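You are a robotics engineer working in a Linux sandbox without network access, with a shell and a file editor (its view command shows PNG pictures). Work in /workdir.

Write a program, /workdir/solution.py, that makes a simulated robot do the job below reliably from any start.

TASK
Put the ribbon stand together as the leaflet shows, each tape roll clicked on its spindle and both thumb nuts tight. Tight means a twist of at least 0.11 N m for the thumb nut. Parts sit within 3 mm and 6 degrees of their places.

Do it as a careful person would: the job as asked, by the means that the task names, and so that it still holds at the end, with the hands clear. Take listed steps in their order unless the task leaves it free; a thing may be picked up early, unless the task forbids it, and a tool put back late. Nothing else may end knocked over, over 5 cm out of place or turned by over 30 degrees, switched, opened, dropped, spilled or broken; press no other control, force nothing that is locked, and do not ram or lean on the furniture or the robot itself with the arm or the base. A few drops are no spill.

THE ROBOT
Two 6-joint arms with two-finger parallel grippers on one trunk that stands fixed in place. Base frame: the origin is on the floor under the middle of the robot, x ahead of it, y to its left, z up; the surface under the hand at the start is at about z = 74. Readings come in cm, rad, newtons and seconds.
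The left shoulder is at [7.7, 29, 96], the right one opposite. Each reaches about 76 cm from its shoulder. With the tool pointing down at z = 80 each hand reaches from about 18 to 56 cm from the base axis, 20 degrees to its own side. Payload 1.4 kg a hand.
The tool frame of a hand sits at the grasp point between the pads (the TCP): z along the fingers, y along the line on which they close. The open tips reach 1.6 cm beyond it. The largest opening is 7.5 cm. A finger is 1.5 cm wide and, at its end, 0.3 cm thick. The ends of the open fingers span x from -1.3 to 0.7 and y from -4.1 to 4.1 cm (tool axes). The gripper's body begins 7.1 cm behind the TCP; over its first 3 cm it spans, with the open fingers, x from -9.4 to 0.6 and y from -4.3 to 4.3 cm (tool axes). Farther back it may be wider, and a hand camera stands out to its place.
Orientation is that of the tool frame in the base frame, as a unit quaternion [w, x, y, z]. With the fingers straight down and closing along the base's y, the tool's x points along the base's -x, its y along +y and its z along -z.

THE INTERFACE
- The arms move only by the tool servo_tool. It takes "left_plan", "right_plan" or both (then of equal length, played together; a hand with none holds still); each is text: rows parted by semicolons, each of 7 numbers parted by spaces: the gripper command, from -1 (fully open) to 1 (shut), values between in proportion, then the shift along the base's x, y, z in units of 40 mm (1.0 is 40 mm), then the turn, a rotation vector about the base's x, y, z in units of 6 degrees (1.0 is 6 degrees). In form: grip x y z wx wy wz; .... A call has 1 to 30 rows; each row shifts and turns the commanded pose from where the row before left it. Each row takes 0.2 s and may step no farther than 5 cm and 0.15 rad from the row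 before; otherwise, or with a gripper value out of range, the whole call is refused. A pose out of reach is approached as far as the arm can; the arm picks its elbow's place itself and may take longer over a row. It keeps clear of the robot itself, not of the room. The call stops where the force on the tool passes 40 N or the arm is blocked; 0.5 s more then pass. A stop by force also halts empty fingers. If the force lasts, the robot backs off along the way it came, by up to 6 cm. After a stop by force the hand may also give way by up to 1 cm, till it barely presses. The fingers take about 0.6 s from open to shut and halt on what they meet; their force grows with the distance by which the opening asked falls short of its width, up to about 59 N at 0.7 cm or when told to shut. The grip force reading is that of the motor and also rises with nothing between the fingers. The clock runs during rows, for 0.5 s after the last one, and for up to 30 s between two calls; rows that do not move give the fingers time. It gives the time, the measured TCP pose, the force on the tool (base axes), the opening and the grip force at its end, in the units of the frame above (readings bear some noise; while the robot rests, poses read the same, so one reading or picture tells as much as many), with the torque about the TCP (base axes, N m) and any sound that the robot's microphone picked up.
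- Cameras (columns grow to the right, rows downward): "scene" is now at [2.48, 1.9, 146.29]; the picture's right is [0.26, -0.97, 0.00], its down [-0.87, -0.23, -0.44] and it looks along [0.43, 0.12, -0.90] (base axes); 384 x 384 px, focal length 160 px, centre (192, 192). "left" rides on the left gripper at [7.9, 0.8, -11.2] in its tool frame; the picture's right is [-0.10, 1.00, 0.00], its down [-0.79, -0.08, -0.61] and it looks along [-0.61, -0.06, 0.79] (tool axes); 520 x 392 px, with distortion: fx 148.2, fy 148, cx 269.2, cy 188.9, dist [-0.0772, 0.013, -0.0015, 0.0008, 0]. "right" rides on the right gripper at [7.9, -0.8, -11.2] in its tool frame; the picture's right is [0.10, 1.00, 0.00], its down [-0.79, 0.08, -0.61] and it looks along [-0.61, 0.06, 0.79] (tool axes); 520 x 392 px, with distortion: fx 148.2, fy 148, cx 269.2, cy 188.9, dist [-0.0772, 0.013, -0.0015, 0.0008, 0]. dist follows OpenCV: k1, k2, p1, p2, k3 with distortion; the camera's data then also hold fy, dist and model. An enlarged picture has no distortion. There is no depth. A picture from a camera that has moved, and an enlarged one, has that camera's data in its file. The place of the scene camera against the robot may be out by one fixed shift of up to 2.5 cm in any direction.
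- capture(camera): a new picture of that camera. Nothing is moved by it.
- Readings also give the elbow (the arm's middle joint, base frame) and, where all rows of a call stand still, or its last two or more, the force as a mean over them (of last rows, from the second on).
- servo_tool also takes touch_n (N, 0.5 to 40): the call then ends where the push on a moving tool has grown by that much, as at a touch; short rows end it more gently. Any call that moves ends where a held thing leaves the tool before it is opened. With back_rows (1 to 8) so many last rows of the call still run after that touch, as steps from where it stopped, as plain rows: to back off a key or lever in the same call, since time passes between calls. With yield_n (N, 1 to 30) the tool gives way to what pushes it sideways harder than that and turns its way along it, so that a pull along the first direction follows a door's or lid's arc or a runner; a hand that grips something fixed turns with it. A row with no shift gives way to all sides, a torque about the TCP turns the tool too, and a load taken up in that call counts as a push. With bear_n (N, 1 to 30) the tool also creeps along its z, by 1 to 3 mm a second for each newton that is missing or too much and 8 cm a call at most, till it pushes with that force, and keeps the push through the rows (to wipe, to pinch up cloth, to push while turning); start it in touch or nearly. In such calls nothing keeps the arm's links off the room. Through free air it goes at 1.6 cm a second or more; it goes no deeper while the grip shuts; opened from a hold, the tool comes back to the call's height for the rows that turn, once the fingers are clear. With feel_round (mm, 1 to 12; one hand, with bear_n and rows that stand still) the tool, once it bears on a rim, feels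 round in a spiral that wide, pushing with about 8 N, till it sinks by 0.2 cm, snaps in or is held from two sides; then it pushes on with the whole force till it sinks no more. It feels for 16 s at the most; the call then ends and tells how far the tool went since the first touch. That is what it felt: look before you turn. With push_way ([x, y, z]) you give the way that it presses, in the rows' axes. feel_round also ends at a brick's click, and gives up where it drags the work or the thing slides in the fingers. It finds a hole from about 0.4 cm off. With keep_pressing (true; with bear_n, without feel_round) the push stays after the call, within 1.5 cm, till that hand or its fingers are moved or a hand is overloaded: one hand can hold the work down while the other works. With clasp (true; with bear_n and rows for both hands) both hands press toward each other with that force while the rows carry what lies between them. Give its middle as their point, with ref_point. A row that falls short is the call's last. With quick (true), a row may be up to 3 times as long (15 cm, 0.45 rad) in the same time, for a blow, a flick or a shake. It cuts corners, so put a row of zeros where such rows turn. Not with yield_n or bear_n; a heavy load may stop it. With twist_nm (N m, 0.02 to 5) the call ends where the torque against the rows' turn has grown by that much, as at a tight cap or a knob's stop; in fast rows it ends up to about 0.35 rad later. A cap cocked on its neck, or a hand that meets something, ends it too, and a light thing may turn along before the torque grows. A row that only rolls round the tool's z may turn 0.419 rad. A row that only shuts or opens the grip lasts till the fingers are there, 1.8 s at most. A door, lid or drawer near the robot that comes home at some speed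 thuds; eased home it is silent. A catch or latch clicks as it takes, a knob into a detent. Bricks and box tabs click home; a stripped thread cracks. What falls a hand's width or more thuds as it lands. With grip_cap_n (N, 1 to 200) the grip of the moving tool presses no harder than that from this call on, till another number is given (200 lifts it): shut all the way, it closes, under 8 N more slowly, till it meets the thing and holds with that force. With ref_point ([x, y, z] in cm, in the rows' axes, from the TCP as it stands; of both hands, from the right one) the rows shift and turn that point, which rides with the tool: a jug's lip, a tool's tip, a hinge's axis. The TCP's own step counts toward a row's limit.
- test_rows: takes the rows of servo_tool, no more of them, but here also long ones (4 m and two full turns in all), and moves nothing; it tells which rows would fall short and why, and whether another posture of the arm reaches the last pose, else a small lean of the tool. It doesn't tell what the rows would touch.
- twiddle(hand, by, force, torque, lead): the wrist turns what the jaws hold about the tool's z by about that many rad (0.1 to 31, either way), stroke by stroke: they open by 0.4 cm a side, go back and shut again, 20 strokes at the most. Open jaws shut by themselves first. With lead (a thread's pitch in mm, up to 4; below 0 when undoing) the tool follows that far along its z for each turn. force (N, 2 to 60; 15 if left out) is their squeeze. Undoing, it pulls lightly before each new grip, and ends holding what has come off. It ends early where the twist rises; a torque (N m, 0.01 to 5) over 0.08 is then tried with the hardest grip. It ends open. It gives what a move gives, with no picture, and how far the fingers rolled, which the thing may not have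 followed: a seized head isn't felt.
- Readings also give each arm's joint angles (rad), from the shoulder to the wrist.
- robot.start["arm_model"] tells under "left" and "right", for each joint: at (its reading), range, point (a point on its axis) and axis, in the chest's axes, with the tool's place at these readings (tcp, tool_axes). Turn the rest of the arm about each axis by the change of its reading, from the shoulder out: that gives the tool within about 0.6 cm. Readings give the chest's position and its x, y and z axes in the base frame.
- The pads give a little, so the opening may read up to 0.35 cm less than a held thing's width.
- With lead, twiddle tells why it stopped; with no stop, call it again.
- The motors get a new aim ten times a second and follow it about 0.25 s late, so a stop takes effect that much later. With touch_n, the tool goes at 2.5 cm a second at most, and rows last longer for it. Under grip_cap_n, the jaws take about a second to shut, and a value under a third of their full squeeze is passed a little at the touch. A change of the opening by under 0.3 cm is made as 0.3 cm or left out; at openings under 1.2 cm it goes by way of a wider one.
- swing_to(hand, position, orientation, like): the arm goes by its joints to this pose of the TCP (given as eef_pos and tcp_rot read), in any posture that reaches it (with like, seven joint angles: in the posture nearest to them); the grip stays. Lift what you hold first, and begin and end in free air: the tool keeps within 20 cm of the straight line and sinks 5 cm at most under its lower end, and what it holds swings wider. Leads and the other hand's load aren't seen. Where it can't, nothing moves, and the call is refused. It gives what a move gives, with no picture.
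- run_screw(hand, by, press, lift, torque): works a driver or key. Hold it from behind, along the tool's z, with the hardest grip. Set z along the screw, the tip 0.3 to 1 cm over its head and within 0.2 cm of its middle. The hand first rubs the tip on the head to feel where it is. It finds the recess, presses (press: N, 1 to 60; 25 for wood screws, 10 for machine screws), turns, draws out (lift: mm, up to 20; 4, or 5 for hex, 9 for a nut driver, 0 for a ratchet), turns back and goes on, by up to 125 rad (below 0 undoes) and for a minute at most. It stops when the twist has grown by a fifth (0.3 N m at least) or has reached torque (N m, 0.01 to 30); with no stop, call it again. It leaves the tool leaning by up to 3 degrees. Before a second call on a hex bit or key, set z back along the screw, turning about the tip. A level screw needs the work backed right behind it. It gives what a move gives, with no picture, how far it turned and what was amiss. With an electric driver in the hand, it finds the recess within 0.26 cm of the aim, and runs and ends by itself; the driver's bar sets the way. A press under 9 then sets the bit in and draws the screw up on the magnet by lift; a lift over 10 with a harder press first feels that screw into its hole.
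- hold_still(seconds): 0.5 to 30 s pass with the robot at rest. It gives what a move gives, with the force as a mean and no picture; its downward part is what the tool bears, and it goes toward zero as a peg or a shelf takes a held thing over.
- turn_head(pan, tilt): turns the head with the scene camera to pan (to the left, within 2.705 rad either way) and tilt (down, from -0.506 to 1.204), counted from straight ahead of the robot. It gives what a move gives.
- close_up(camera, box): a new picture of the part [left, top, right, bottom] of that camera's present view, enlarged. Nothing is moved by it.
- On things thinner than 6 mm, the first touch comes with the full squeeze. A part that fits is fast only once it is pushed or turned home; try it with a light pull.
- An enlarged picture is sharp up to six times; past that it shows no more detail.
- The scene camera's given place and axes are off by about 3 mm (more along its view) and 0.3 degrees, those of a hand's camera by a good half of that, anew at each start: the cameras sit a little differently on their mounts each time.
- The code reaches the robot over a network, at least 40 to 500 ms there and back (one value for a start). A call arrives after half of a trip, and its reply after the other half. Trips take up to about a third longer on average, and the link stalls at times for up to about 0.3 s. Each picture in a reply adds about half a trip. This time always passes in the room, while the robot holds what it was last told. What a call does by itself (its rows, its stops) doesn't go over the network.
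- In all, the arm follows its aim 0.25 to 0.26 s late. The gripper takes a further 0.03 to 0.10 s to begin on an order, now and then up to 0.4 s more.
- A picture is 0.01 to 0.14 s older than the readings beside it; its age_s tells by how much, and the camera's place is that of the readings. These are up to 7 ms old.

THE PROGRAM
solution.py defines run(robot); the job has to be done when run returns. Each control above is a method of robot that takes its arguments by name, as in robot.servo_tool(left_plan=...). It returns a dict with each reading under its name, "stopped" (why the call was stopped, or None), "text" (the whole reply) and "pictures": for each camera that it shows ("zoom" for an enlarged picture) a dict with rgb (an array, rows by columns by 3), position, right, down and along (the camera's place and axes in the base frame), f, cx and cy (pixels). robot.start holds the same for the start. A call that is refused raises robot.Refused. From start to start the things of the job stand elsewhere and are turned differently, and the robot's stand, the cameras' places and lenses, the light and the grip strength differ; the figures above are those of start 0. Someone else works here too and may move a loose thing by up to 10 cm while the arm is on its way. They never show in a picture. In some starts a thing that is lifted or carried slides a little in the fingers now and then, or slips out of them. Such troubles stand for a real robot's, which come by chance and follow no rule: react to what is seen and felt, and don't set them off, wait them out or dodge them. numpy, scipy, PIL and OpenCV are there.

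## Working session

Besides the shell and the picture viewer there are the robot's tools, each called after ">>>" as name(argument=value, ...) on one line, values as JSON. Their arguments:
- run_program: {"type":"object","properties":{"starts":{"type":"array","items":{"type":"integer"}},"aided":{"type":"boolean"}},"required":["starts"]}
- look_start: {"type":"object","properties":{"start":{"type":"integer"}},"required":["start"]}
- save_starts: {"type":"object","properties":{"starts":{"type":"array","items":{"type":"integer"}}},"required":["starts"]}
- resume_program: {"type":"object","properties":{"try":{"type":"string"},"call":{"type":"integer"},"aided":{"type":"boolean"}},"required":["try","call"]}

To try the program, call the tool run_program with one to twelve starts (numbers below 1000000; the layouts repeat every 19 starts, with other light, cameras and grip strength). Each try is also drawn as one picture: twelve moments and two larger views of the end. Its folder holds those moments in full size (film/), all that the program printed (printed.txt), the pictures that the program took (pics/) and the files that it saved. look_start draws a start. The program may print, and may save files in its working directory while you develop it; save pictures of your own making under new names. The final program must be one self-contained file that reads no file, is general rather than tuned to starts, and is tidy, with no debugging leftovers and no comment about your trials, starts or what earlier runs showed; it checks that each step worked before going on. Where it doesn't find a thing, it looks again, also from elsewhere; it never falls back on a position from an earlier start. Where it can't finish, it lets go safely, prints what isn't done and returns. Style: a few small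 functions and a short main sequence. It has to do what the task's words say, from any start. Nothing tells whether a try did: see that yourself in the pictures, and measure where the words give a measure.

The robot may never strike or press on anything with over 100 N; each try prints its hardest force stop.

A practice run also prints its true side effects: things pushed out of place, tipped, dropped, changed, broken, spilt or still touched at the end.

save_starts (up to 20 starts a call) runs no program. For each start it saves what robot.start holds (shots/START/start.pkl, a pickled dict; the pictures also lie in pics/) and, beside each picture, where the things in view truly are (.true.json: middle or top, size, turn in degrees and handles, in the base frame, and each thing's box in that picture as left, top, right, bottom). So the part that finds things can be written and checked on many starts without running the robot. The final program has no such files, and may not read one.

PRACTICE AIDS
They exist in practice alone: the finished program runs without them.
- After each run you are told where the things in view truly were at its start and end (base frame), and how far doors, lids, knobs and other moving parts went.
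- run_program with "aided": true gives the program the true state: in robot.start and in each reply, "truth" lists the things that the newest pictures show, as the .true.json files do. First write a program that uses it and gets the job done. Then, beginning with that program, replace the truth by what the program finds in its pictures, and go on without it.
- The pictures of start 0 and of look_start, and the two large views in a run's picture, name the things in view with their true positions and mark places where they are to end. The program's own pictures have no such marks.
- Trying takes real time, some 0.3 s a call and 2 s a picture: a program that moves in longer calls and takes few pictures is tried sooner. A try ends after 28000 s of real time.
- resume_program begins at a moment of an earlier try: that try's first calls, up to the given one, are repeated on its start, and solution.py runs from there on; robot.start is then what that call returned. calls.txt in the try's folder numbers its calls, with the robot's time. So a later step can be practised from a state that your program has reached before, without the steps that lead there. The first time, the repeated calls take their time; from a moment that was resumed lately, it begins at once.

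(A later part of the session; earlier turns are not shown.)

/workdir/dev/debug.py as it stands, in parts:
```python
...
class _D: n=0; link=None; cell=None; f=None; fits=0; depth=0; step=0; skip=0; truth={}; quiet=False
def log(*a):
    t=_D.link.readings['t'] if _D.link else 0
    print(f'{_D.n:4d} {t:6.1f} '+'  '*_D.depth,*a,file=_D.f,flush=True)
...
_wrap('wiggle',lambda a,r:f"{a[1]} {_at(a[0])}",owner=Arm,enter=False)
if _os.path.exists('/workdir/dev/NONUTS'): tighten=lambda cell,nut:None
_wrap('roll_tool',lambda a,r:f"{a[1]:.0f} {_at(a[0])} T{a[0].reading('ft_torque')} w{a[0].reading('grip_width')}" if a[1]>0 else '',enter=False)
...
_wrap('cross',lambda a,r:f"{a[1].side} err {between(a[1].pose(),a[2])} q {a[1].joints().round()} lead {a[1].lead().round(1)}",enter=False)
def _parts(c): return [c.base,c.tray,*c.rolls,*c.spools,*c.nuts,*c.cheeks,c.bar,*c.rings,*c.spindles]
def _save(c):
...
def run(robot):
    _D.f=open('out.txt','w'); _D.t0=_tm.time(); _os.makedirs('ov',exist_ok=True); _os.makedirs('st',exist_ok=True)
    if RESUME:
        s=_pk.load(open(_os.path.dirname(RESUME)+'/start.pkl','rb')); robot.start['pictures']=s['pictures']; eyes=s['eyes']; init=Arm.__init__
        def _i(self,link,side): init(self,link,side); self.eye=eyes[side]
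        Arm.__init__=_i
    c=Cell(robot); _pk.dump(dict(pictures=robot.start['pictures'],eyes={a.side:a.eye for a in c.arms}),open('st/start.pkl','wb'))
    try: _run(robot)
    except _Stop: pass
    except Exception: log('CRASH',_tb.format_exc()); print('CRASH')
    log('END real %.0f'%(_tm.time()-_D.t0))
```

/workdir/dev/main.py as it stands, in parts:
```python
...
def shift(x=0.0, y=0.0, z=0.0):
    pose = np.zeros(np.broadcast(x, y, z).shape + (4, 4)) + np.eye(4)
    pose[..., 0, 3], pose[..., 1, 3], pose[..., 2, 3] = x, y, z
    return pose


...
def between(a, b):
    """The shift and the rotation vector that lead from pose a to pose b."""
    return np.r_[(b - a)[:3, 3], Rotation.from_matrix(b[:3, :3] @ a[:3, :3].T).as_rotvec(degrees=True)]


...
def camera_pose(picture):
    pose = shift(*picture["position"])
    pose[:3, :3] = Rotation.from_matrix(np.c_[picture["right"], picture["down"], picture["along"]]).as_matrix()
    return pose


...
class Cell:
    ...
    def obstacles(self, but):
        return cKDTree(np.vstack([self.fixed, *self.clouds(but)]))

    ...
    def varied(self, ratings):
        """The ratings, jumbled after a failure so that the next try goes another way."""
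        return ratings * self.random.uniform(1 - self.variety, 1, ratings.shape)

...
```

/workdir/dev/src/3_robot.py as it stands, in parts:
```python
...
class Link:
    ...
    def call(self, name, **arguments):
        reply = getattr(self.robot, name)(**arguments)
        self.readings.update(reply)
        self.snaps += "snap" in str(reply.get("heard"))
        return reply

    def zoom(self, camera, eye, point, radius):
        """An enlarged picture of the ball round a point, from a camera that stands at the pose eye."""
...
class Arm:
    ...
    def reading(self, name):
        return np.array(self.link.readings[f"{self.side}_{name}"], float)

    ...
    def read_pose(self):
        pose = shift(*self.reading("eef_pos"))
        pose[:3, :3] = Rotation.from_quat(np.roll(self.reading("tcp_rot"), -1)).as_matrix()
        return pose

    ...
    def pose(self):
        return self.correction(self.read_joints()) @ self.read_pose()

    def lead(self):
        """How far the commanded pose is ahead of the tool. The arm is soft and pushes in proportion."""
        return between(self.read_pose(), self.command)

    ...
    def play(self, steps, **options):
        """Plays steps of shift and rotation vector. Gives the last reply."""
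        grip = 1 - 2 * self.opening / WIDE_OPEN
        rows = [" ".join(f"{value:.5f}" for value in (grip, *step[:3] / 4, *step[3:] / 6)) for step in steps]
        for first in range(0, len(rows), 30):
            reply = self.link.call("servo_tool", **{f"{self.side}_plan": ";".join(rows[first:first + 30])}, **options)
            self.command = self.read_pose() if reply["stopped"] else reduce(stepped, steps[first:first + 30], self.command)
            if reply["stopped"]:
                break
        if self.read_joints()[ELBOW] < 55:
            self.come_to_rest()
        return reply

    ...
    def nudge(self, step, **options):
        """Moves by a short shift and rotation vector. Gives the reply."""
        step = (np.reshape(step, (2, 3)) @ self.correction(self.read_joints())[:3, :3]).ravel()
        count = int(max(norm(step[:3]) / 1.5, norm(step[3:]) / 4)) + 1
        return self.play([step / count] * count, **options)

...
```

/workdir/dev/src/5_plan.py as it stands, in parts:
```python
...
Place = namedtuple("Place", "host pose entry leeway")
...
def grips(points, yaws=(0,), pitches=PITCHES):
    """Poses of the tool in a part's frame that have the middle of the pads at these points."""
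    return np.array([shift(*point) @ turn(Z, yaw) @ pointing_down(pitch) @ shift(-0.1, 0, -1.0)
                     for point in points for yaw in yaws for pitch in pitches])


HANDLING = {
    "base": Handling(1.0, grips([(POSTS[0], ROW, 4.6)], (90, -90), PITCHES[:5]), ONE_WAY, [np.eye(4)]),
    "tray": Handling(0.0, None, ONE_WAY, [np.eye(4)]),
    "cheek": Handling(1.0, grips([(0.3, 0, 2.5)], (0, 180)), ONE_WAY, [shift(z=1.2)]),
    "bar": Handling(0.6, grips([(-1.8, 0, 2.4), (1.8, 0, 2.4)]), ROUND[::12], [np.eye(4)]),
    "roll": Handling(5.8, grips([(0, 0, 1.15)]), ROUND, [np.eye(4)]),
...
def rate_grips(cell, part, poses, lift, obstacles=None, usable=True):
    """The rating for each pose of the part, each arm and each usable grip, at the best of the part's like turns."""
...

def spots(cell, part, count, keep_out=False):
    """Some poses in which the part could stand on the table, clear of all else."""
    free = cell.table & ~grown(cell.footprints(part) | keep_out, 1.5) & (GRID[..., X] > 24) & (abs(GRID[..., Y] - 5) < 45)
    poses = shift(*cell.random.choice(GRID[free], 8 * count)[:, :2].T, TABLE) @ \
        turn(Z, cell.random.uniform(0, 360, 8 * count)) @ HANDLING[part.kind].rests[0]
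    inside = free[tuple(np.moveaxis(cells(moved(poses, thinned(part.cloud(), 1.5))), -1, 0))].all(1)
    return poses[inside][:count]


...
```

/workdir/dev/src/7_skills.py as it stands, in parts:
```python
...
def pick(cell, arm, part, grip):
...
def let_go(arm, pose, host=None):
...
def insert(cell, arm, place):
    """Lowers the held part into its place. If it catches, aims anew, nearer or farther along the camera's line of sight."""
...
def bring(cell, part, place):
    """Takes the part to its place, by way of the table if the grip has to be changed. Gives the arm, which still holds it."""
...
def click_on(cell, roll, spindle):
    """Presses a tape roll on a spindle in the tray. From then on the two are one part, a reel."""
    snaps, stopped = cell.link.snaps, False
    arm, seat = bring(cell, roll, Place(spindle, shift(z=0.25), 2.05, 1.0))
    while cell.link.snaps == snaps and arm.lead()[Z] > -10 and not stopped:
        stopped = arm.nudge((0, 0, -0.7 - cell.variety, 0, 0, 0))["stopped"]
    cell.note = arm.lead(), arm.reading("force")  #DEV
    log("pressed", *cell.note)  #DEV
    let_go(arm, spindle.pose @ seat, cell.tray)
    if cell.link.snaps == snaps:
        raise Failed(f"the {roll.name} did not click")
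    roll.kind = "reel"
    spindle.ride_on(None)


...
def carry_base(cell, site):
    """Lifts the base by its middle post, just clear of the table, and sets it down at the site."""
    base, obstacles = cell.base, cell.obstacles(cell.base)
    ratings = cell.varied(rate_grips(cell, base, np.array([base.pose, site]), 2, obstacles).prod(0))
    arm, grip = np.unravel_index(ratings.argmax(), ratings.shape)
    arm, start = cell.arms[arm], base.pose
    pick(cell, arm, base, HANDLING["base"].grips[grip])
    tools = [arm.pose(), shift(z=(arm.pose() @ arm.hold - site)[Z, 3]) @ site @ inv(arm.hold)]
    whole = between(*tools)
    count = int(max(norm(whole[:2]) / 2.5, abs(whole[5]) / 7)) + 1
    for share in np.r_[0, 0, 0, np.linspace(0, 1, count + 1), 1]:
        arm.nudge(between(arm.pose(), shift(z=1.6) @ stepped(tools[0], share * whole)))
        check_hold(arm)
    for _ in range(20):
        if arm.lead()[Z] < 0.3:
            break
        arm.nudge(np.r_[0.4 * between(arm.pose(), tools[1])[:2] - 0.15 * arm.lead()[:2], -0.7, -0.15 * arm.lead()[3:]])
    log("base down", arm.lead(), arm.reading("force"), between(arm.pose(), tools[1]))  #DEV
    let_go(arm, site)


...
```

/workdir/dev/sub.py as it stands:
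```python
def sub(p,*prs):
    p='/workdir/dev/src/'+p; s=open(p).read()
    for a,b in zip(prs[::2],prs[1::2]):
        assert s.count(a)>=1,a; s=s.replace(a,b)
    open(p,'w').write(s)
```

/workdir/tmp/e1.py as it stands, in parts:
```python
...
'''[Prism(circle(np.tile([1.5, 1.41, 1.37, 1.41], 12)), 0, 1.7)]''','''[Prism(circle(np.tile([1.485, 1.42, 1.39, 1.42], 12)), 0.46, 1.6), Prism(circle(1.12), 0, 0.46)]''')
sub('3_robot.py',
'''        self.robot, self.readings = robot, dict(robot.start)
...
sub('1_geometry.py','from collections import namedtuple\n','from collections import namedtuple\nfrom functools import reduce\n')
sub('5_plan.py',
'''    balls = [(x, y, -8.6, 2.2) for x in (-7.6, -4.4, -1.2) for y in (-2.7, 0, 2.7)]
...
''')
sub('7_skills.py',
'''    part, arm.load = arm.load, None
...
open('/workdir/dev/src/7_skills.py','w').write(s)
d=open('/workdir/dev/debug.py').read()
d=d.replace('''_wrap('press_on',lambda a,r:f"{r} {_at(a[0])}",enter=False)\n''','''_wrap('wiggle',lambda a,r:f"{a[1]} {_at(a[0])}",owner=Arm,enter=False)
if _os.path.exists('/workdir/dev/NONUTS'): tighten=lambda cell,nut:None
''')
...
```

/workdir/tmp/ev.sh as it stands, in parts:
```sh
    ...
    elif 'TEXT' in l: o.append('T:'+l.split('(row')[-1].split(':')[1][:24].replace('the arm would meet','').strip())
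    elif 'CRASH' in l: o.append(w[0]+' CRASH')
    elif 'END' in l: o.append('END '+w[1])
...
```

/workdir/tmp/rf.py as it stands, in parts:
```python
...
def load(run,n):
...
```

View /workdir/tmp/a.png

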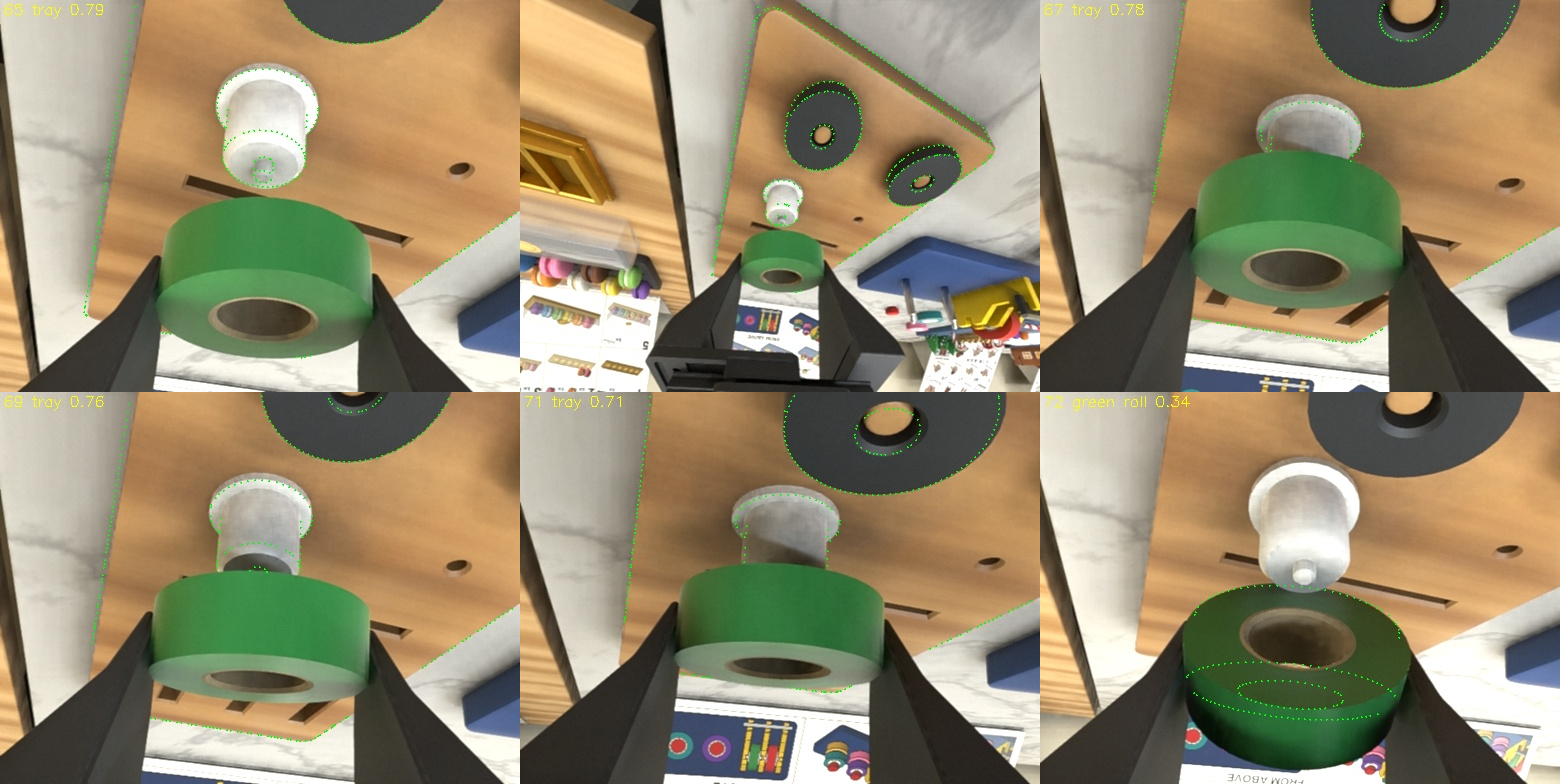

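```bash
cd /workdir && cat > tmp/e.py <<'E'
import sys; sys.path.insert(0,'/workdir/dev')
from sub import sub
sub('3_robot.py','''            self.command = self.read_pose() if reply["stopped"] else reduce(stepped, steps[first:first + 30], self.command)
''','''            cut_short = reply["stopped"] or "out of reach" in reply["text"]
            self.command = self.read_pose() if cut_short else reduce(stepped, steps[first:first + 30], self.command)
''')
sub('5_plan.py','''def spots(cell''','''def best_grip(cell, part, poses):
    """The arm and the grip that serve best at all these poses of the part."""
    ratings = cell.varied(rate_grips(cell, part, np.array(poses), 2, cell.obstacles(part)).prod(0))
    arm, grip = np.unravel_index(ratings.argmax(), ratings.shape)
    return cell.arms[arm], HANDLING[part.kind].grips[grip]


def spots(cell''')
sub('7_skills.py','''    base, obstacles = cell.base, cell.obstacles(cell.base)
    ratings = cell.varied(rate_grips(cell, base, np.array([base.pose, site]), 2, obstacles).prod(0))
    arm, grip = np.unravel_index(ratings.argmax(), ratings.shape)
    arm, start = cell.arms[arm], base.pose
    pick(cell, arm, base, HANDLING["base"].grips[grip])
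''','''    arm, grip = best_grip(cell, cell.base, [cell.base.pose, site])
    pick(cell, arm, cell.base, grip)
''','''    snaps, stopped = cell.link.snaps, False
    arm, seat = bring(cell, roll, Place(spindle, shift(z=0.25), 2.05, 1.0))
    while cell.link.snaps == snaps and arm.lead()[Z] > -10 and not stopped:
        stopped = arm.nudge((0, 0, -0.7 - cell.variety, 0, 0, 0))["stopped"]
    cell.note = arm.lead(), arm.reading("force")  #DEV
    log("pressed", *cell.note)  #DEV
''','''    snaps = cell.link.snaps
    arm, seat = bring(cell, roll, Place(spindle, shift(z=0.25), 2.05, 1.0))
    if cell.link.snaps == snaps and arm.pose()[Z, Z] > -0.96:  # a leaning hand would shove the tray away
        let_go(arm, spindle.pose @ seat, cell.tray)
        arm, grip = best_grip(cell, roll, [roll.pose])
        pick(cell, arm, roll, grip)
    start = arm.pose()
    while cell.link.snaps == snaps and arm.lead()[Z] > -10 and norm(between(start, arm.pose())[:2]) < 1.2:
        if arm.nudge((0, 0, -0.7 - cell.variety, 0, 0, 0))["stopped"]:
            break
    log("pressed", arm.lead(), arm.reading("force"))  #DEV
''')
s=open('/workdir/dev/debug.py').read()
s=s.replace("def _parts(c)",'''_mh=measure_hold
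def measure_hold(arm,view,slack):
    h=arm.hold; r=_mh(arm,view,slack); d=between(arm.pose()@h,arm.pose()@arm.hold)
    if norm(d[:3])>.5 or norm(d[3:5])>6: log('SLID',arm.load.name,d.round(1))
    return r
def _parts(c)''')
s=s.replace("    log('END real","""    try:
        c=_D.cell; seen={}
        for q in [p.pose[:3,3] for p in c.nuts]+[c.base.pose[:3,3]]:
            eye=c.head_error@camera_pose(c.link.call('capture',camera='scene')['pictures']['scene'])
            for rad in(3,16):
                c.link.zoom('scene',eye,q,rad)
                for t in _D.truth: seen[(t['name'],tuple(t['centre']))]=t
        _pk.dump(list(seen.values()),open('st/end.pkl','wb'))
    except Exception: log('endcheck',_tb.format_exc())
    log('END real""")
open('/workdir/dev/debug.py','w').write(s)
E
python3 tmp/e.py && sh dev/build.sh && sed -i "s/    elif 'CRASH' in l/    elif 'SLID' in l: o.append(w[0]+' '+' '.join(w[2:]))\n    elif 'CRASH' in l/" tmp/ev.sh && python3 -c "import solution" && cat tmp/t4.py | head -40
```

```text
from sv import *
import ak
class FakeRobot:
    def __init__(s,k): s.start=pickle.load(open(f'/workdir/shots/{k%19}/start.pkl','rb'))
def make(k,show=False):
    V,T=load(k); cell=Cell(FakeRobot(k)); base=cell.base; B=tp(T[0],74); s=Survey(V)
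    pose=s.find(base,ANY_HEADING,1.2); q=s.quality
    M,_=fit(V[1:],base,pose,doubt(pose,(V[0].pose,(1.5,1.5,1.5,0,0,0)),on_table(base,pose,0,1)))
    for v in V: v.pose=B@inv(M)@v.pose
    base.pose=B; base.found=True; s=Survey(V); cell.survey=lambda:s
    main.travel=lambda *a:(_ for _ in ()).throw(Failed('missing'))
    Q={}; 
    def sr(sv,p,f=main.search):
        r=f(sv,p); Q[p.name]=max(sv.quality[0]); return r
    old=main.search; main.search=sr
    try: take_stock(cell)
    except Failed as e: print('MISSING',[p.name for p in cell.on_table() if not p.found])
    main.search=old
    if show:
        err={}
        for p in cell.on_table()+cell.tray.riders:
            c=moved(p.pose,CLOUDS[p.kind]); c=(c.min(0)+c.max(0))/2; d=[norm(c[:2]-t['centre'][:2]) for t in T if p.kind in t['name']]
            if d: err[p.name]=round(min(d),1)
        print(k,q[0],between(B,M)[:3],'Q',np.array(list(Q.values())),'err',np.array(list(err.values())))
    return cell,s
if __name__=='__main__':
    ims=[];C={}
    for k in list(range(19))+[1000]:
        t=time.time(); cell,s=make(k,True); del cell.survey; C[k]=cell
        im=np.uint8(np.dstack([s.value*110]*3).clip(0,255)); im[cell.table,1]+=50; im[s.taken,0]=255
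        P=cell.fixed[len(PLATE_POINTS):]; c=cells(P); im[c[:,0],c[:,1]]=np.c_[0*P[:,2],(P[:,2]-74)*9,0*P[:,2]+255]
        ims.append(im[::-1,::-1].copy())
    for c in C.values(): c.link.robot.start['pictures']={k:{**p,'rgb':p['rgb'][:1,:1]} for k,p in c.link.robot.start['pictures'].items()}
    pickle.dump(C,open('cells.pkl','wb')); montage(ims,4); print(time.time()-t)
```

>>> run_program(starts=[400,402,404,405,406,408,409,410,411,412,415,403], aided=true)

```text
start 400: the program ran to its end; ended at 265 s after 232 calls; force stops 0; side effects: none; picture: runs/041_start400/film.png
truly, at the start (base frame, cm): ribbon stand base middle [39.5, -0.5, 78.3], turned -92.0 degrees; stand cheek middle [49.0, -20.7, 77.7], turned -94.0 degrees; stand cheek middle [48.7, -24.8, 77.7], turned -94.0 degrees; stand cheek middle [48.3, -29.0, 77.7], turned -94.0 degrees; tear bar middle [40.0, -25.2, 76.5], turned -94.0 degrees; tape spindle middle [35.5, -20.8, 77.0], turned -94.0 degrees; tape spindle middle [35.0, -28.3, 77.0], turned -94.0 degrees; pink ribbon spool middle [24.7, 20.1, 75.1], turned -43.0 degrees; gold ribbon spool middle [53.8, 17.6, 75.1], turned -79.0 degrees; purple ribbon spool middle [41.9, 23.0, 75.1], turned -143.0 degrees; teal ribbon spool middle [41.4, 32.5, 75.1], turned 16.0 degrees; spacer ring middle [29.5, -20.4, 77.0], turned -94.0 degrees; spacer ring middle [29.0, -27.9, 77.0], turned -94.0 degrees; red tape roll middle [26.9, 8.4, 74.9], turned -87.0 degrees; green tape roll middle [26.4, -8.9, 74.9], turned -110.0 degrees; thumb nut middle [55.1, 9.7, 74.9], turned 99.0 degrees
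truly, at the end (base frame, cm): ribbon stand base middle [39.5, -0.5, 78.3], turned -92.0 degrees; stand cheek middle [42.0, 6.9, 76.7], turned -131.0 degrees; stand cheek middle [39.6, 10.7, 78.1], turned -92.0 degrees; stand cheek middle [48.3, -29.0, 77.7], turned -94.0 degrees; tear bar middle [40.0, -25.2, 76.5], turned -94.0 degrees; tape spindle middle [35.5, -20.9, 77.0], turned -94.0 degrees; tape spindle middle [35.0, -28.3, 77.0], turned -94.0 degrees; pink ribbon spool middle [24.7, 20.1, 75.1], turned -43.0 degrees; gold ribbon spool middle [53.8, 17.6, 75.1], turned -79.0 degrees; purple ribbon spool middle [41.9, 23.0, 75.1], turned -143.0 degrees; teal ribbon spool middle [41.4, 32.5, 75.1], turned 16.0 degrees; spacer ring middle [29.5, -20.4, 77.0], turned -94.0 degrees; spacer ring middle [29.0, -27.9, 77.0], turned -94.0 degrees; red tape roll middle [26.9, 8.4, 74.9], turned -87.0 degrees; green tape roll middle [26.4, -8.9, 74.9], turned -110.0 degrees; thumb nut middle [55.1, 9.7, 74.9], turned 99.0 degrees
Stopped: the cheek 2 is not where it was. Not done: cheek 2, cheek 3, bar 1, red roll, green roll, pink spool, gold spool, ring 1, ring 2, purple spool, teal spool, nut 1, nut 2.

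start 402: the program ran to its end; ended at 1245 s after 1043 calls; force stops 0; side effects: none; picture: runs/041_start402/film.png
truly, at the start (base frame, cm): ribbon stand base middle [40.5, 6.0, 78.3], turned -90.0 degrees; stand cheek middle [44.5, -14.2, 77.7], turned -87.0 degrees; stand cheek middle [44.7, -18.4, 77.7], turned -87.0 degrees; stand cheek middle [44.9, -22.6, 77.7], turned -87.0 degrees; tear bar middle [36.2, -19.7, 76.5], turned -87.0 degrees; tape spindle middle [31.2, -16.0, 77.0], turned -87.0 degrees; tape spindle middle [31.5, -23.5, 77.0], turned -87.0 degrees; pink ribbon spool middle [41.8, 25.6, 75.1], turned 112.0 degrees; gold ribbon spool middle [48.2, 35.6, 75.1], turned 55.0 degrees; purple ribbon spool middle [26.4, 25.9, 75.1], turned 65.0 degrees; teal ribbon spool middle [26.1, 35.2, 75.1], turned 58.0 degrees; spacer ring middle [25.2, -16.2, 77.0], turned -87.0 degrees; spacer ring middle [25.5, -23.7, 77.0], turned -87.0 degrees; red tape roll middle [24.9, 11.1, 74.9], turned 41.0 degrees; green tape roll middle [20.6, 0.4, 74.9], turned -110.0 degrees; thumb nut middle [53.1, 9.9, 74.9], turned -113.0 degrees
truly, at the end (base frame, cm): ribbon stand base middle [40.5, 6.0, 78.3], turned -90.0 degrees; stand cheek middle [40.1, 17.2, 78.1], turned -90.0 degrees; stand cheek middle [40.1, 13.6, 78.1], turned -90.0 degrees; stand cheek middle [40.1, 10.0, 78.1], turned -90.0 degrees; tear bar middle [35.5, 13.6, 80.0], turned -90.0 degrees; tape spindle middle [42.3, 15.3, 80.2], turned -180.0 degrees; tape spindle middle [42.3, 11.8, 80.2], turned 0.0 degrees; pink ribbon spool middle [41.0, 4.3, 77.3], turned 22.0 degrees; gold ribbon spool middle [41.1, -3.2, 77.3], turned -80.0 degrees; purple ribbon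 spool middle [41.0, 4.2, 80.3], turned -14.0 degrees; teal ribbon spool middle [41.0, -3.2, 80.3], turned -157.0 degrees; spacer ring middle [41.1, 4.2, 78.8], turned -180.0 degrees; spacer ring middle [41.1, -3.2, 78.8], turned -118.0 degrees; red tape roll middle [42.3, 15.3, 80.2], turned 0.0 degrees; green tape roll middle [42.3, 11.8, 80.2], turned 0.0 degrees; thumb nut middle [41.0, -3.2, 82.5], turned -151.0 degrees

start 404: the program ran to its end; ended at 1326 s after 1126 calls; force stops 0; side effects: none; picture: runs/041_start404/film.png
truly, at the start (base frame, cm): ribbon stand base middle [51.8, -4.1, 78.3], turned -91.0 degrees; stand cheek middle [54.3, -24.1, 77.7], turned -90.0 degrees; stand cheek middle [54.3, -28.3, 77.7], turned -90.0 degrees; stand cheek middle [54.3, -32.5, 77.7], turned -90.0 degrees; tear bar middle [45.7, -29.3, 76.5], turned -90.0 degrees; tape spindle middle [40.9, -25.4, 77.0], turned -90.0 degrees; tape spindle middle [40.9, -32.9, 77.0], turned -90.0 degrees; pink ribbon spool middle [59.4, 27.2, 75.1], turned 154.0 degrees; gold ribbon spool middle [48.4, 21.0, 75.1], turned -63.0 degrees; purple ribbon spool middle [37.8, 9.3, 75.1], turned 91.0 degrees; teal ribbon spool middle [63.8, 17.7, 75.1], turned 172.0 degrees; spacer ring middle [34.9, -25.4, 77.0], turned -90.0 degrees; spacer ring middle [34.9, -32.9, 77.0], turned -90.0 degrees; red tape roll middle [31.4, -3.0, 74.9], turned 176.0 degrees; green tape roll middle [33.1, -13.5, 74.9], turned -32.0 degrees; thumb nut middle [38.9, 21.7, 74.9], turned -161.0 degrees
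truly, at the end (base frame, cm): ribbon stand base middle [43.6, -6.1, 78.3], turned -97.0 degrees; stand cheek middle [44.6, 5.1, 78.1], turned -97.0 degrees; stand cheek middle [44.2, 1.5, 78.1], turned -97.0 degrees; stand cheek middle [43.7, -2.1, 78.1], turned -97.0 degrees; tear bar middle [39.6, 2.0, 80.0], turned -97.0 degrees; tape spindle middle [46.6, 3.1, 80.2], turned 174.0 degrees; tape spindle middle [46.2, -0.6, 80.2], turned 173.0 degrees; pink ribbon spool middle [44.0, -7.9, 77.3], turned 68.0 degrees; gold ribbon spool middle [43.1, -15.4, 77.3], turned -116.0 degrees; purple ribbon spool middle [44.0, -8.0, 80.3], turned 21.0 degrees; teal ribbon spool middle [43.2, -15.3, 80.3], turned 147.0 degrees; spacer ring middle [44.0, -7.9, 78.8], turned -20.0 degrees; spacer ring middle [43.1, -15.3, 78.8], turned 31.0 degrees; red tape roll middle [46.6, 3.1, 80.2], turned -6.0 degrees; green tape roll middle [46.2, -0.6, 80.2], turned 173.0 degrees; thumb nut middle [43.9, -8.0, 82.5], turned 84.0 degrees

start 405: the program ran to its end; ended at 1185 s after 957 calls; force stops 0; side effects: none; picture: runs/041_start405/film.png
truly, at the start (base frame, cm): ribbon stand base middle [40.5, 1.0, 78.3], turned -90.0 degrees; stand cheek middle [47.3, -17.5, 77.7], turned -91.0 degrees; stand cheek middle [47.3, -21.7, 77.7], turned -91.0 degrees; stand cheek middle [47.2, -25.9, 77.7], turned -91.0 degrees; tear bar middle [38.7, -22.6, 76.5], turned -91.0 degrees; tape spindle middle [33.9, -18.5, 77.0], turned -91.0 degrees; tape spindle middle [33.8, -26.0, 77.0], turned -91.0 degrees; pink ribbon spool middle [44.6, 23.5, 75.1], turned 146.0 degrees; gold ribbon spool middle [55.8, 7.8, 75.1], turned 173.0 degrees; purple ribbon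 spool middle [34.7, 31.4, 75.1], turned 113.0 degrees; teal ribbon spool middle [60.9, 29.7, 75.1], turned -2.0 degrees; spacer ring middle [27.9, -18.4, 77.0], turned -91.0 degrees; spacer ring middle [27.8, -25.9, 77.0], turned -91.0 degrees; red tape roll middle [22.4, 26.8, 74.9], turned -89.0 degrees; green tape roll middle [23.8, 2.8, 74.9], turned -83.0 degrees; thumb nut middle [36.5, 19.2, 74.9], turned 82.0 degrees
truly, at the end (base frame, cm): ribbon stand base middle [40.5, 1.0, 78.3], turned -90.0 degrees; stand cheek middle [40.1, 12.2, 78.1], turned -90.0 degrees; stand cheek middle [40.1, 8.6, 78.1], turned -90.0 degrees; stand cheek middle [40.1, 5.0, 78.1], turned -90.0 degrees; tear bar middle [35.5, 8.6, 80.0], turned -90.0 degrees; tape spindle middle [42.3, 10.3, 80.2], turned 180.0 degrees; tape spindle middle [42.3, 6.8, 80.2], turned 180.0 degrees; pink ribbon spool middle [41.0, -0.9, 77.3], turned 54.0 degrees; gold ribbon spool middle [41.0, -8.1, 77.3], turned -179.0 degrees; purple ribbon spool middle [40.9, -0.7, 80.3], turned 93.0 degrees; teal ribbon spool middle [40.9, -8.3, 80.3], turned -93.0 degrees; spacer ring middle [41.0, -0.8, 78.8], turned -14.0 degrees; spacer ring middle [41.0, -8.2, 78.8], turned -57.0 degrees; red tape roll middle [42.3, 10.3, 80.2], turned 0.0 degrees; green tape roll middle [42.3, 6.8, 80.2], turned 180.0 degrees; thumb nut middle [41.0, -8.2, 82.5], turned 0.0 degrees

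start 406: the program ran to its end; ended at 709 s after 610 calls; force stops 0; side effects: none; picture: runs/041_start406/film.png
truly, at the start (base frame, cm): ribbon stand base middle [45.8, -0.1, 78.3], turned -92.0 degrees; stand cheek middle [54.0, -20.0, 77.7], turned -95.0 degrees; stand cheek middle [53.6, -24.2, 77.7], turned -95.0 degrees; stand cheek middle [53.2, -28.4, 77.7], turned -95.0 degrees; tear bar middle [44.9, -24.4, 76.5], turned -95.0 degrees; tape spindle middle [40.5, -19.9, 77.0], turned -95.0 degrees; tape spindle middle [39.8, -27.4, 77.0], turned -95.0 degrees; pink ribbon spool middle [40.1, 24.5, 75.1], turned -161.0 degrees; gold ribbon spool middle [34.6, 36.4, 75.1], turned 63.0 degrees; purple ribbon spool middle [53.1, 26.9, 75.1], turned 60.0 degrees; teal ribbon spool middle [61.7, 9.8, 75.1], turned -132.0 degrees; spacer ring middle [34.6, -19.4, 77.0], turned -95.0 degrees; spacer ring middle [33.9, -26.9, 77.0], turned -95.0 degrees; red tape roll middle [31.8, 5.1, 74.9], turned -154.0 degrees; green tape roll middle [31.4, -5.3, 74.9], turned -87.0 degrees; thumb nut middle [29.5, 15.4, 74.9], turned 15.0 degrees
truly, at the end (base frame, cm): ribbon stand base middle [37.8, 2.3, 78.3], turned -94.0 degrees; stand cheek middle [38.2, 13.5, 78.1], turned -94.0 degrees; stand cheek middle [37.9, 9.9, 78.1], turned -94.0 degrees; stand cheek middle [37.6, 6.4, 78.1], turned -94.0 degrees; tear bar middle [33.3, 10.3, 80.0], turned -95.0 degrees; tape spindle middle [40.3, 11.6, 80.2], turned 176.0 degrees; tape spindle middle [55.7, 1.5, 75.6], turned -154.0 degrees; pink ribbon spool middle [40.1, 24.5, 75.1], turned -161.0 degrees; gold ribbon spool middle [34.6, 36.4, 75.1], turned 63.0 degrees; purple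 ribbon spool middle [53.1, 26.9, 75.1], turned 60.0 degrees; teal ribbon spool middle [61.7, 9.8, 75.1], turned -132.0 degrees; spacer ring middle [34.6, -19.2, 77.0], turned -96.0 degrees; spacer ring middle [33.9, -26.6, 77.0], turned -96.0 degrees; red tape roll middle [40.3, 11.6, 80.2], turned 178.0 degrees; green tape roll middle [55.7, 1.5, 75.6], turned 109.0 degrees; thumb nut middle [29.5, 15.4, 74.9], turned 15.0 degrees
Stopped: the green roll is not where it was. Not done: green roll, pink spool, gold spool, ring 1, ring 2, purple spool, teal spool, nut 1, nut 2.

start 408: the program ran to its end; ended at 1400 s after 1202 calls; force stops 0; side effects: none; picture: runs/041_start408/film.png
truly, at the start (base frame, cm): ribbon stand base middle [45.5, 6.0, 78.3], turned -90.0 degrees; stand cheek middle [48.3, -12.4, 77.7], turned -90.0 degrees; stand cheek middle [48.3, -16.6, 77.7], turned -90.0 degrees; stand cheek middle [48.3, -20.8, 77.7], turned -90.0 degrees; tear bar middle [39.7, -17.6, 76.5], turned -90.0 degrees; tape spindle middle [34.9, -13.6, 77.0], turned -90.0 degrees; tape spindle middle [34.9, -21.1, 77.0], turned -90.0 degrees; pink ribbon spool middle [60.2, 30.2, 75.1], turned -136.0 degrees; gold ribbon spool middle [25.3, 33.5, 75.1], turned -57.0 degrees; purple ribbon spool middle [34.5, 36.0, 75.1], turned -96.0 degrees; teal ribbon spool middle [50.7, 25.6, 75.1], turned -83.0 degrees; spacer ring middle [28.9, -13.6, 77.0], turned -90.0 degrees; spacer ring middle [28.9, -21.1, 77.0], turned -90.0 degrees; red tape roll middle [31.3, 11.1, 74.9], turned -102.0 degrees; green tape roll middle [25.8, 0.4, 74.9], turned -144.0 degrees; thumb nut middle [55.3, 0.4, 74.9], turned 88.0 degrees
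truly, at the end (base frame, cm): ribbon stand base middle [36.2, 6.9, 78.3], turned -80.0 degrees; stand cheek middle [33.9, 17.9, 78.1], turned -80.0 degrees; stand cheek middle [34.5, 14.3, 78.1], turned -80.0 degrees; stand cheek middle [35.1, 10.8, 78.1], turned -80.0 degrees; tear bar middle [30.0, 13.6, 80.0], turned -81.0 degrees; tape spindle middle [36.4, 16.4, 80.2], turned -170.0 degrees; tape spindle middle [37.0, 12.9, 80.2], turned -170.0 degrees; pink ribbon spool middle [36.9, 5.3, 77.3], turned 100.0 degrees; gold ribbon spool middle [38.3, -2.0, 77.3], turned 165.0 degrees; purple ribbon spool middle [37.0, 5.3, 80.3], turned 51.0 degrees; teal ribbon spool middle [38.2, -2.1, 80.3], turned -169.0 degrees; spacer ring middle [37.0, 5.3, 78.8], turned 175.0 degrees; spacer ring middle [38.2, -2.1, 78.8], turned 75.0 degrees; red tape roll middle [36.4, 16.4, 80.2], turned 10.0 degrees; green tape roll middle [37.0, 12.9, 80.2], turned -170.0 degrees; thumb nut middle [38.2, -2.0, 82.5], turned 25.0 degrees

start 409: the program ran to its end; ended at 1251 s after 1014 calls; force stops 0; side effects: none; picture: runs/041_start409/film.png
truly, at the start (base frame, cm): ribbon stand base middle [50.5, 1.0, 78.3], turned -90.0 degrees; stand cheek middle [56.5, -17.9, 77.7], turned -92.0 degrees; stand cheek middle [56.4, -22.1, 77.7], turned -92.0 degrees; stand cheek middle [56.3, -26.3, 77.7], turned -92.0 degrees; tear bar middle [47.8, -22.9, 76.5], turned -92.0 degrees; tape spindle middle [43.1, -18.7, 77.0], turned -92.0 degrees; tape spindle middle [42.9, -26.2, 77.0], turned -92.0 degrees; pink ribbon spool middle [57.9, 20.5, 75.1], turned -101.0 degrees; gold ribbon spool middle [38.3, 19.1, 75.1], turned -168.0 degrees; purple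 ribbon spool middle [42.3, 29.4, 75.1], turned -162.0 degrees; teal ribbon spool middle [53.7, 29.9, 75.1], turned 73.0 degrees; spacer ring middle [37.1, -18.6, 77.0], turned -92.0 degrees; spacer ring middle [36.9, -26.1, 77.0], turned -92.0 degrees; red tape roll middle [31.6, 0.4, 74.9], turned -1.0 degrees; green tape roll middle [32.6, -9.4, 74.9], turned -85.0 degrees; thumb nut middle [61.0, 10.8, 74.9], turned -114.0 degrees
truly, at the end (base frame, cm): ribbon stand base middle [37.0, 15.8, 78.3], turned -54.0 degrees; stand cheek middle [30.1, 24.6, 78.1], turned -54.0 degrees; stand cheek middle [32.2, 21.7, 78.1], turned -54.0 degrees; stand cheek middle [34.3, 18.8, 78.1], turned -54.0 degrees; tear bar middle [28.5, 19.0, 80.0], turned -54.0 degrees; tape spindle middle [33.0, 24.4, 80.2], turned -146.0 degrees; tape spindle middle [35.1, 21.5, 80.2], turned -144.0 degrees; pink ribbon spool middle [38.5, 14.7, 77.3], turned 159.0 degrees; gold ribbon spool middle [42.8, 8.7, 77.3], turned -30.0 degrees; purple ribbon spool middle [38.4, 14.6, 80.3], turned 151.0 degrees; teal ribbon spool middle [42.9, 8.7, 80.3], turned -133.0 degrees; spacer ring middle [38.5, 14.7, 78.8], turned -42.0 degrees; spacer ring middle [42.8, 8.7, 78.8], turned -24.0 degrees; red tape roll middle [33.0, 24.4, 80.2], turned -146.0 degrees; green tape roll middle [35.1, 21.5, 80.2], turned -144.0 degrees; thumb nut middle [38.5, 14.6, 82.5], turned 141.0 degrees

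start 410: the program ran to its end; ended at 1500 s after 1052 calls; force stops 0; side effects: none; picture: runs/041_start410/film.png
truly, at the start (base frame, cm): ribbon stand base middle [44.3, 5.0, 78.3], turned -91.0 degrees; stand cheek middle [46.5, -13.9, 77.7], turned -93.0 degrees; stand cheek middle [46.3, -18.1, 77.7], turned -93.0 degrees; stand cheek middle [46.1, -22.3, 77.7], turned -93.0 degrees; tear bar middle [37.7, -18.6, 76.5], turned -93.0 degrees; tape spindle middle [33.1, -14.4, 77.0], turned -93.0 degrees; tape spindle middle [32.7, -21.9, 77.0], turned -93.0 degrees; pink ribbon spool middle [63.4, 35.7, 75.1], turned 66.0 degrees; gold ribbon spool middle [46.9, 25.7, 75.1], turned -165.0 degrees; purple ribbon spool middle [29.3, 15.9, 75.1], turned 158.0 degrees; teal ribbon spool middle [58.0, 3.3, 75.1], turned -55.0 degrees; spacer ring middle [27.1, -14.1, 77.0], turned -93.0 degrees; spacer ring middle [26.7, -21.6, 77.0], turned -93.0 degrees; red tape roll middle [34.6, 25.3, 74.9], turned 0.0 degrees; green tape roll middle [27.8, 0.7, 74.9], turned 172.0 degrees; thumb nut middle [26.1, 25.6, 74.9], turned -100.0 degrees
truly, at the end (base frame, cm): ribbon stand base middle [39.9, 7.6, 78.3], turned -92.0 degrees; stand cheek middle [39.9, 18.8, 78.1], turned -91.0 degrees; stand cheek middle [39.8, 15.2, 78.1], turned -91.0 degrees; stand cheek middle [39.7, 11.6, 78.1], turned -91.0 degrees; tear bar middle [35.2, 15.3, 80.0], turned -92.0 degrees; tape spindle middle [42.1, 16.9, 80.2], turned 178.0 degrees; tape spindle middle [42.0, 13.4, 80.2], turned 178.0 degrees; pink ribbon spool middle [40.4, 5.9, 77.3], turned 120.0 degrees; gold ribbon spool middle [40.2, -1.6, 77.3], turned 28.0 degrees; purple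 ribbon spool middle [40.4, 5.9, 80.3], turned -161.0 degrees; teal ribbon spool middle [40.2, -1.6, 80.3], turned -109.0 degrees; spacer ring middle [40.4, 5.9, 78.8], turned 27.0 degrees; spacer ring middle [40.2, -1.6, 78.8], turned 65.0 degrees; red tape roll middle [42.1, 16.9, 80.2], turned -2.0 degrees; green tape roll middle [42.0, 13.4, 80.2], turned 178.0 degrees; thumb nut middle [40.2, -1.6, 82.5], turned -77.0 degrees

start 411: the program ran to its end; ended at 1444 s after 1052 calls; force stops 0; side effects: none; picture: runs/041_start411/film.png
truly, at the start (base frame, cm): ribbon stand base middle [46.5, 14.5, 78.3], turned -91.0 degrees; stand cheek middle [48.0, -4.9, 77.7], turned -88.0 degrees; stand cheek middle [48.1, -9.0, 77.7], turned -88.0 degrees; stand cheek middle [48.3, -13.2, 77.7], turned -88.0 degrees; tear bar middle [39.6, -10.4, 76.5], turned -88.0 degrees; tape spindle middle [34.6, -6.6, 77.0], turned -88.0 degrees; tape spindle middle [35.0, -14.1, 77.0], turned -88.0 degrees; pink ribbon spool middle [48.8, 34.6, 75.1], turned 158.0 degrees; gold ribbon spool middle [60.2, 12.4, 75.1], turned -154.0 degrees; purple ribbon spool middle [44.6, 47.9, 75.1], turned -57.0 degrees; teal ribbon spool middle [34.1, 8.6, 75.1], turned 4.0 degrees; spacer ring middle [28.6, -6.9, 77.0], turned -88.0 degrees; spacer ring middle [29.0, -14.4, 77.0], turned -88.0 degrees; red tape roll middle [24.8, 12.0, 74.9], turned -23.0 degrees; green tape roll middle [26.2, 22.7, 74.9], turned 35.0 degrees; thumb nut middle [60.5, 19.8, 74.9], turned -61.0 degrees
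truly, at the end (base frame, cm): ribbon stand base middle [37.4, 14.1, 78.3], turned -93.0 degrees; stand cheek middle [37.6, 25.3, 78.1], turned -93.0 degrees; stand cheek middle [37.4, 21.7, 78.1], turned -93.0 degrees; stand cheek middle [37.2, 18.1, 78.1], turned -93.0 degrees; tear bar middle [32.8, 22.0, 80.0], turned -93.0 degrees; tape spindle middle [39.7, 23.4, 80.2], turned -3.0 degrees; tape spindle middle [39.5, 19.9, 80.2], turned 177.0 degrees; pink ribbon spool middle [37.8, 12.3, 77.3], turned 47.0 degrees; gold ribbon spool middle [37.4, 4.9, 77.3], turned -100.0 degrees; purple ribbon spool middle [37.8, 12.3, 80.3], turned -108.0 degrees; teal ribbon spool middle [37.5, 5.0, 80.3], turned -89.0 degrees; spacer ring middle [37.8, 12.4, 78.8], turned 147.0 degrees; spacer ring middle [37.6, 5.0, 78.8], turned -92.0 degrees; red tape roll middle [39.7, 23.4, 80.2], turned -3.0 degrees; green tape roll middle [39.5, 19.9, 80.2], turned -3.0 degrees; thumb nut middle [37.9, 12.3, 82.5], turned -151.0 degrees

start 412: the program ran to its end; ended at 1142 s after 1003 calls; force stops 0; side effects: none; picture: runs/041_start412/film.png
truly, at the start (base frame, cm): ribbon stand base middle [40.5, 1.0, 78.3], turned -90.0 degrees; stand cheek middle [44.5, -16.9, 77.7], turned -88.0 degrees; stand cheek middle [44.6, -21.1, 77.7], turned -88.0 degrees; stand cheek middle [44.7, -25.3, 77.7], turned -88.0 degrees; tear bar middle [36.0, -22.4, 76.5], turned -88.0 degrees; tape spindle middle [31.1, -18.5, 77.0], turned -88.0 degrees; tape spindle middle [31.3, -26.0, 77.0], turned -88.0 degrees; pink ribbon spool middle [57.1, 28.5, 75.1], turned 40.0 degrees; gold ribbon spool middle [44.7, 22.4, 75.1], turned 150.0 degrees; purple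 ribbon spool middle [36.1, 24.3, 75.1], turned 3.0 degrees; teal ribbon spool middle [53.3, -2.8, 75.1], turned 83.0 degrees; spacer ring middle [25.1, -18.6, 77.0], turned -88.0 degrees; spacer ring middle [25.3, -26.1, 77.0], turned -88.0 degrees; red tape roll middle [23.3, 24.1, 74.9], turned -55.0 degrees; green tape roll middle [22.6, -4.6, 74.9], turned 1.0 degrees; thumb nut middle [21.3, 14.7, 74.9], turned -35.0 degrees
truly, at the end (base frame, cm): ribbon stand base middle [40.5, 1.0, 78.3], turned -90.0 degrees; stand cheek middle [40.1, 12.2, 78.1], turned -90.0 degrees; stand cheek middle [40.1, 8.6, 78.1], turned -90.0 degrees; stand cheek middle [40.1, 5.0, 78.1], turned -90.0 degrees; tear bar middle [35.5, 8.6, 80.0], turned -91.0 degrees; tape spindle middle [42.3, 10.3, 80.2], turned 180.0 degrees; tape spindle middle [42.2, 6.7, 80.2], turned 180.0 degrees; pink ribbon spool middle [41.0, -0.8, 77.3], turned -7.0 degrees; gold ribbon spool middle [41.0, -8.2, 77.3], turned 89.0 degrees; purple ribbon spool middle [40.9, -0.8, 80.3], turned 39.0 degrees; teal ribbon spool middle [41.0, -8.3, 80.3], turned -7.0 degrees; spacer ring middle [41.0, -0.8, 78.8], turned -15.0 degrees; spacer ring middle [40.9, -8.2, 78.8], turned 45.0 degrees; red tape roll middle [42.3, 10.3, 80.2], turned 180.0 degrees; green tape roll middle [42.2, 6.7, 80.2], turned 180.0 degrees; thumb nut middle [41.0, -8.2, 82.5], turned -89.0 degrees

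start 415: the program ran to its end; ended at 1442 s after 973 calls; force stops 0; side effects: none; picture: runs/041_start415/film.png
truly, at the start (base frame, cm): ribbon stand base middle [38.9, 13.8, 78.3], turned -98.0 degrees; stand cheek middle [42.7, -8.5, 77.7], turned -91.0 degrees; stand cheek middle [42.6, -12.7, 77.7], turned -91.0 degrees; stand cheek middle [42.5, -16.9, 77.7], turned -91.0 degrees; tear bar middle [34.0, -13.5, 76.5], turned -91.0 degrees; tape spindle middle [29.2, -9.4, 77.0], turned -91.0 degrees; tape spindle middle [29.1, -16.9, 77.0], turned -91.0 degrees; pink ribbon spool middle [36.0, 43.5, 75.1], turned -84.0 degrees; gold ribbon spool middle [55.1, 37.8, 75.1], turned -146.0 degrees; purple ribbon spool middle [37.4, 33.6, 75.1], turned 154.0 degrees; teal ribbon spool middle [56.9, 14.1, 75.1], turned -77.0 degrees; spacer ring middle [23.2, -9.2, 77.0], turned -91.0 degrees; spacer ring middle [23.1, -16.7, 77.0], turned -91.0 degrees; red tape roll middle [22.6, 15.6, 74.9], turned 159.0 degrees; green tape roll middle [21.9, 5.2, 74.9], turned -147.0 degrees; thumb nut middle [25.7, 23.7, 74.9], turned -64.0 degrees
truly, at the end (base frame, cm): ribbon stand base middle [38.9, 13.8, 78.3], turned -98.0 degrees; stand cheek middle [39.9, 24.9, 78.1], turned -98.0 degrees; stand cheek middle [39.5, 21.3, 78.1], turned -97.0 degrees; stand cheek middle [39.0, 17.8, 78.1], turned -97.0 degrees; tear bar middle [34.9, 21.9, 80.0], turned -97.0 degrees; tape spindle middle [41.9, 22.7, 80.2], turned -8.0 degrees; tape spindle middle [41.5, 19.3, 80.2], turned -8.0 degrees; pink ribbon spool middle [39.1, 11.9, 77.3], turned 177.0 degrees; gold ribbon spool middle [38.1, 4.6, 77.3], turned 173.0 degrees; purple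 ribbon spool middle [39.1, 12.0, 80.3], turned 56.0 degrees; teal ribbon spool middle [38.1, 4.5, 80.3], turned -174.0 degrees; spacer ring middle [39.2, 11.9, 78.8], turned -68.0 degrees; spacer ring middle [38.1, 4.6, 78.8], turned 82.0 degrees; red tape roll middle [41.9, 22.7, 80.2], turned 173.0 degrees; green tape roll middle [41.5, 19.3, 80.2], turned -8.0 degrees; thumb nut middle [39.1, 11.9, 82.5], turned -113.0 degrees

start 403: the program ran to its end; ended at 1359 s after 1147 calls; force stops 0; side effects: none; picture: runs/041_start403/film.png
truly, at the start (base frame, cm): ribbon stand base middle [55.6, 12.4, 78.3], turned -91.0 degrees; stand cheek middle [58.4, -6.3, 77.7], turned -85.0 degrees; stand cheek middle [58.8, -10.5, 77.7], turned -85.0 degrees; stand cheek middle [59.1, -14.6, 77.7], turned -85.0 degrees; tear bar middle [50.3, -12.2, 76.5], turned -85.0 degrees; tape spindle middle [45.2, -8.6, 77.0], turned -85.0 degrees; tape spindle middle [45.8, -16.1, 77.0], turned -85.0 degrees; gold ribbon spool middle [64.6, 35.5, 75.1], turned 151.0 degrees; purple ribbon spool middle [51.8, 34.5, 75.1], turned 138.0 degrees; teal ribbon spool middle [70.0, 26.0, 75.1], turned 150.0 degrees; spacer ring middle [39.2, -9.2, 77.0], turned -85.0 degrees; spacer ring middle [39.8, -16.6, 77.0], turned -85.0 degrees; red tape roll middle [41.3, 13.3, 74.9], turned -12.0 degrees; green tape roll middle [70.5, 6.7, 74.9], turned -146.0 degrees; thumb nut middle [35.3, 20.1, 74.9], turned 178.0 degrees; thumb nut middle [33.5, 32.0, 74.9], turned 146.0 degrees
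truly, at the end (base frame, cm): ribbon stand base middle [37.5, 12.2, 78.3], turned -87.0 degrees; stand cheek middle [36.6, 23.4, 78.1], turned -87.0 degrees; stand cheek middle [36.7, 19.8, 78.1], turned -88.0 degrees; stand cheek middle [36.9, 16.2, 78.1], turned -88.0 degrees; tear bar middle [32.1, 19.5, 80.0], turned -88.0 degrees; tape spindle middle [38.9, 21.6, 80.2], turned -177.0 degrees; tape spindle middle [39.0, 18.0, 80.2], turned -178.0 degrees; pink ribbon spool middle [38.0, 10.5, 77.3], turned -28.0 degrees; gold ribbon spool middle [38.4, 3.1, 77.3], turned 19.0 degrees; purple ribbon spool middle [38.1, 10.4, 80.3], turned 69.0 degrees; teal ribbon spool middle [38.4, 3.0, 80.3], turned 21.0 degrees; spacer ring middle [38.0, 10.4, 78.8], turned 96.0 degrees; spacer ring middle [38.4, 3.1, 78.8], turned 59.0 degrees; red tape roll middle [38.9, 21.6, 80.2], turned -178.0 degrees; green tape roll middle [39.0, 18.0, 80.2], turned -178.0 degrees; thumb nut middle [38.1, 10.4, 82.5], turned 93.0 degrees
```

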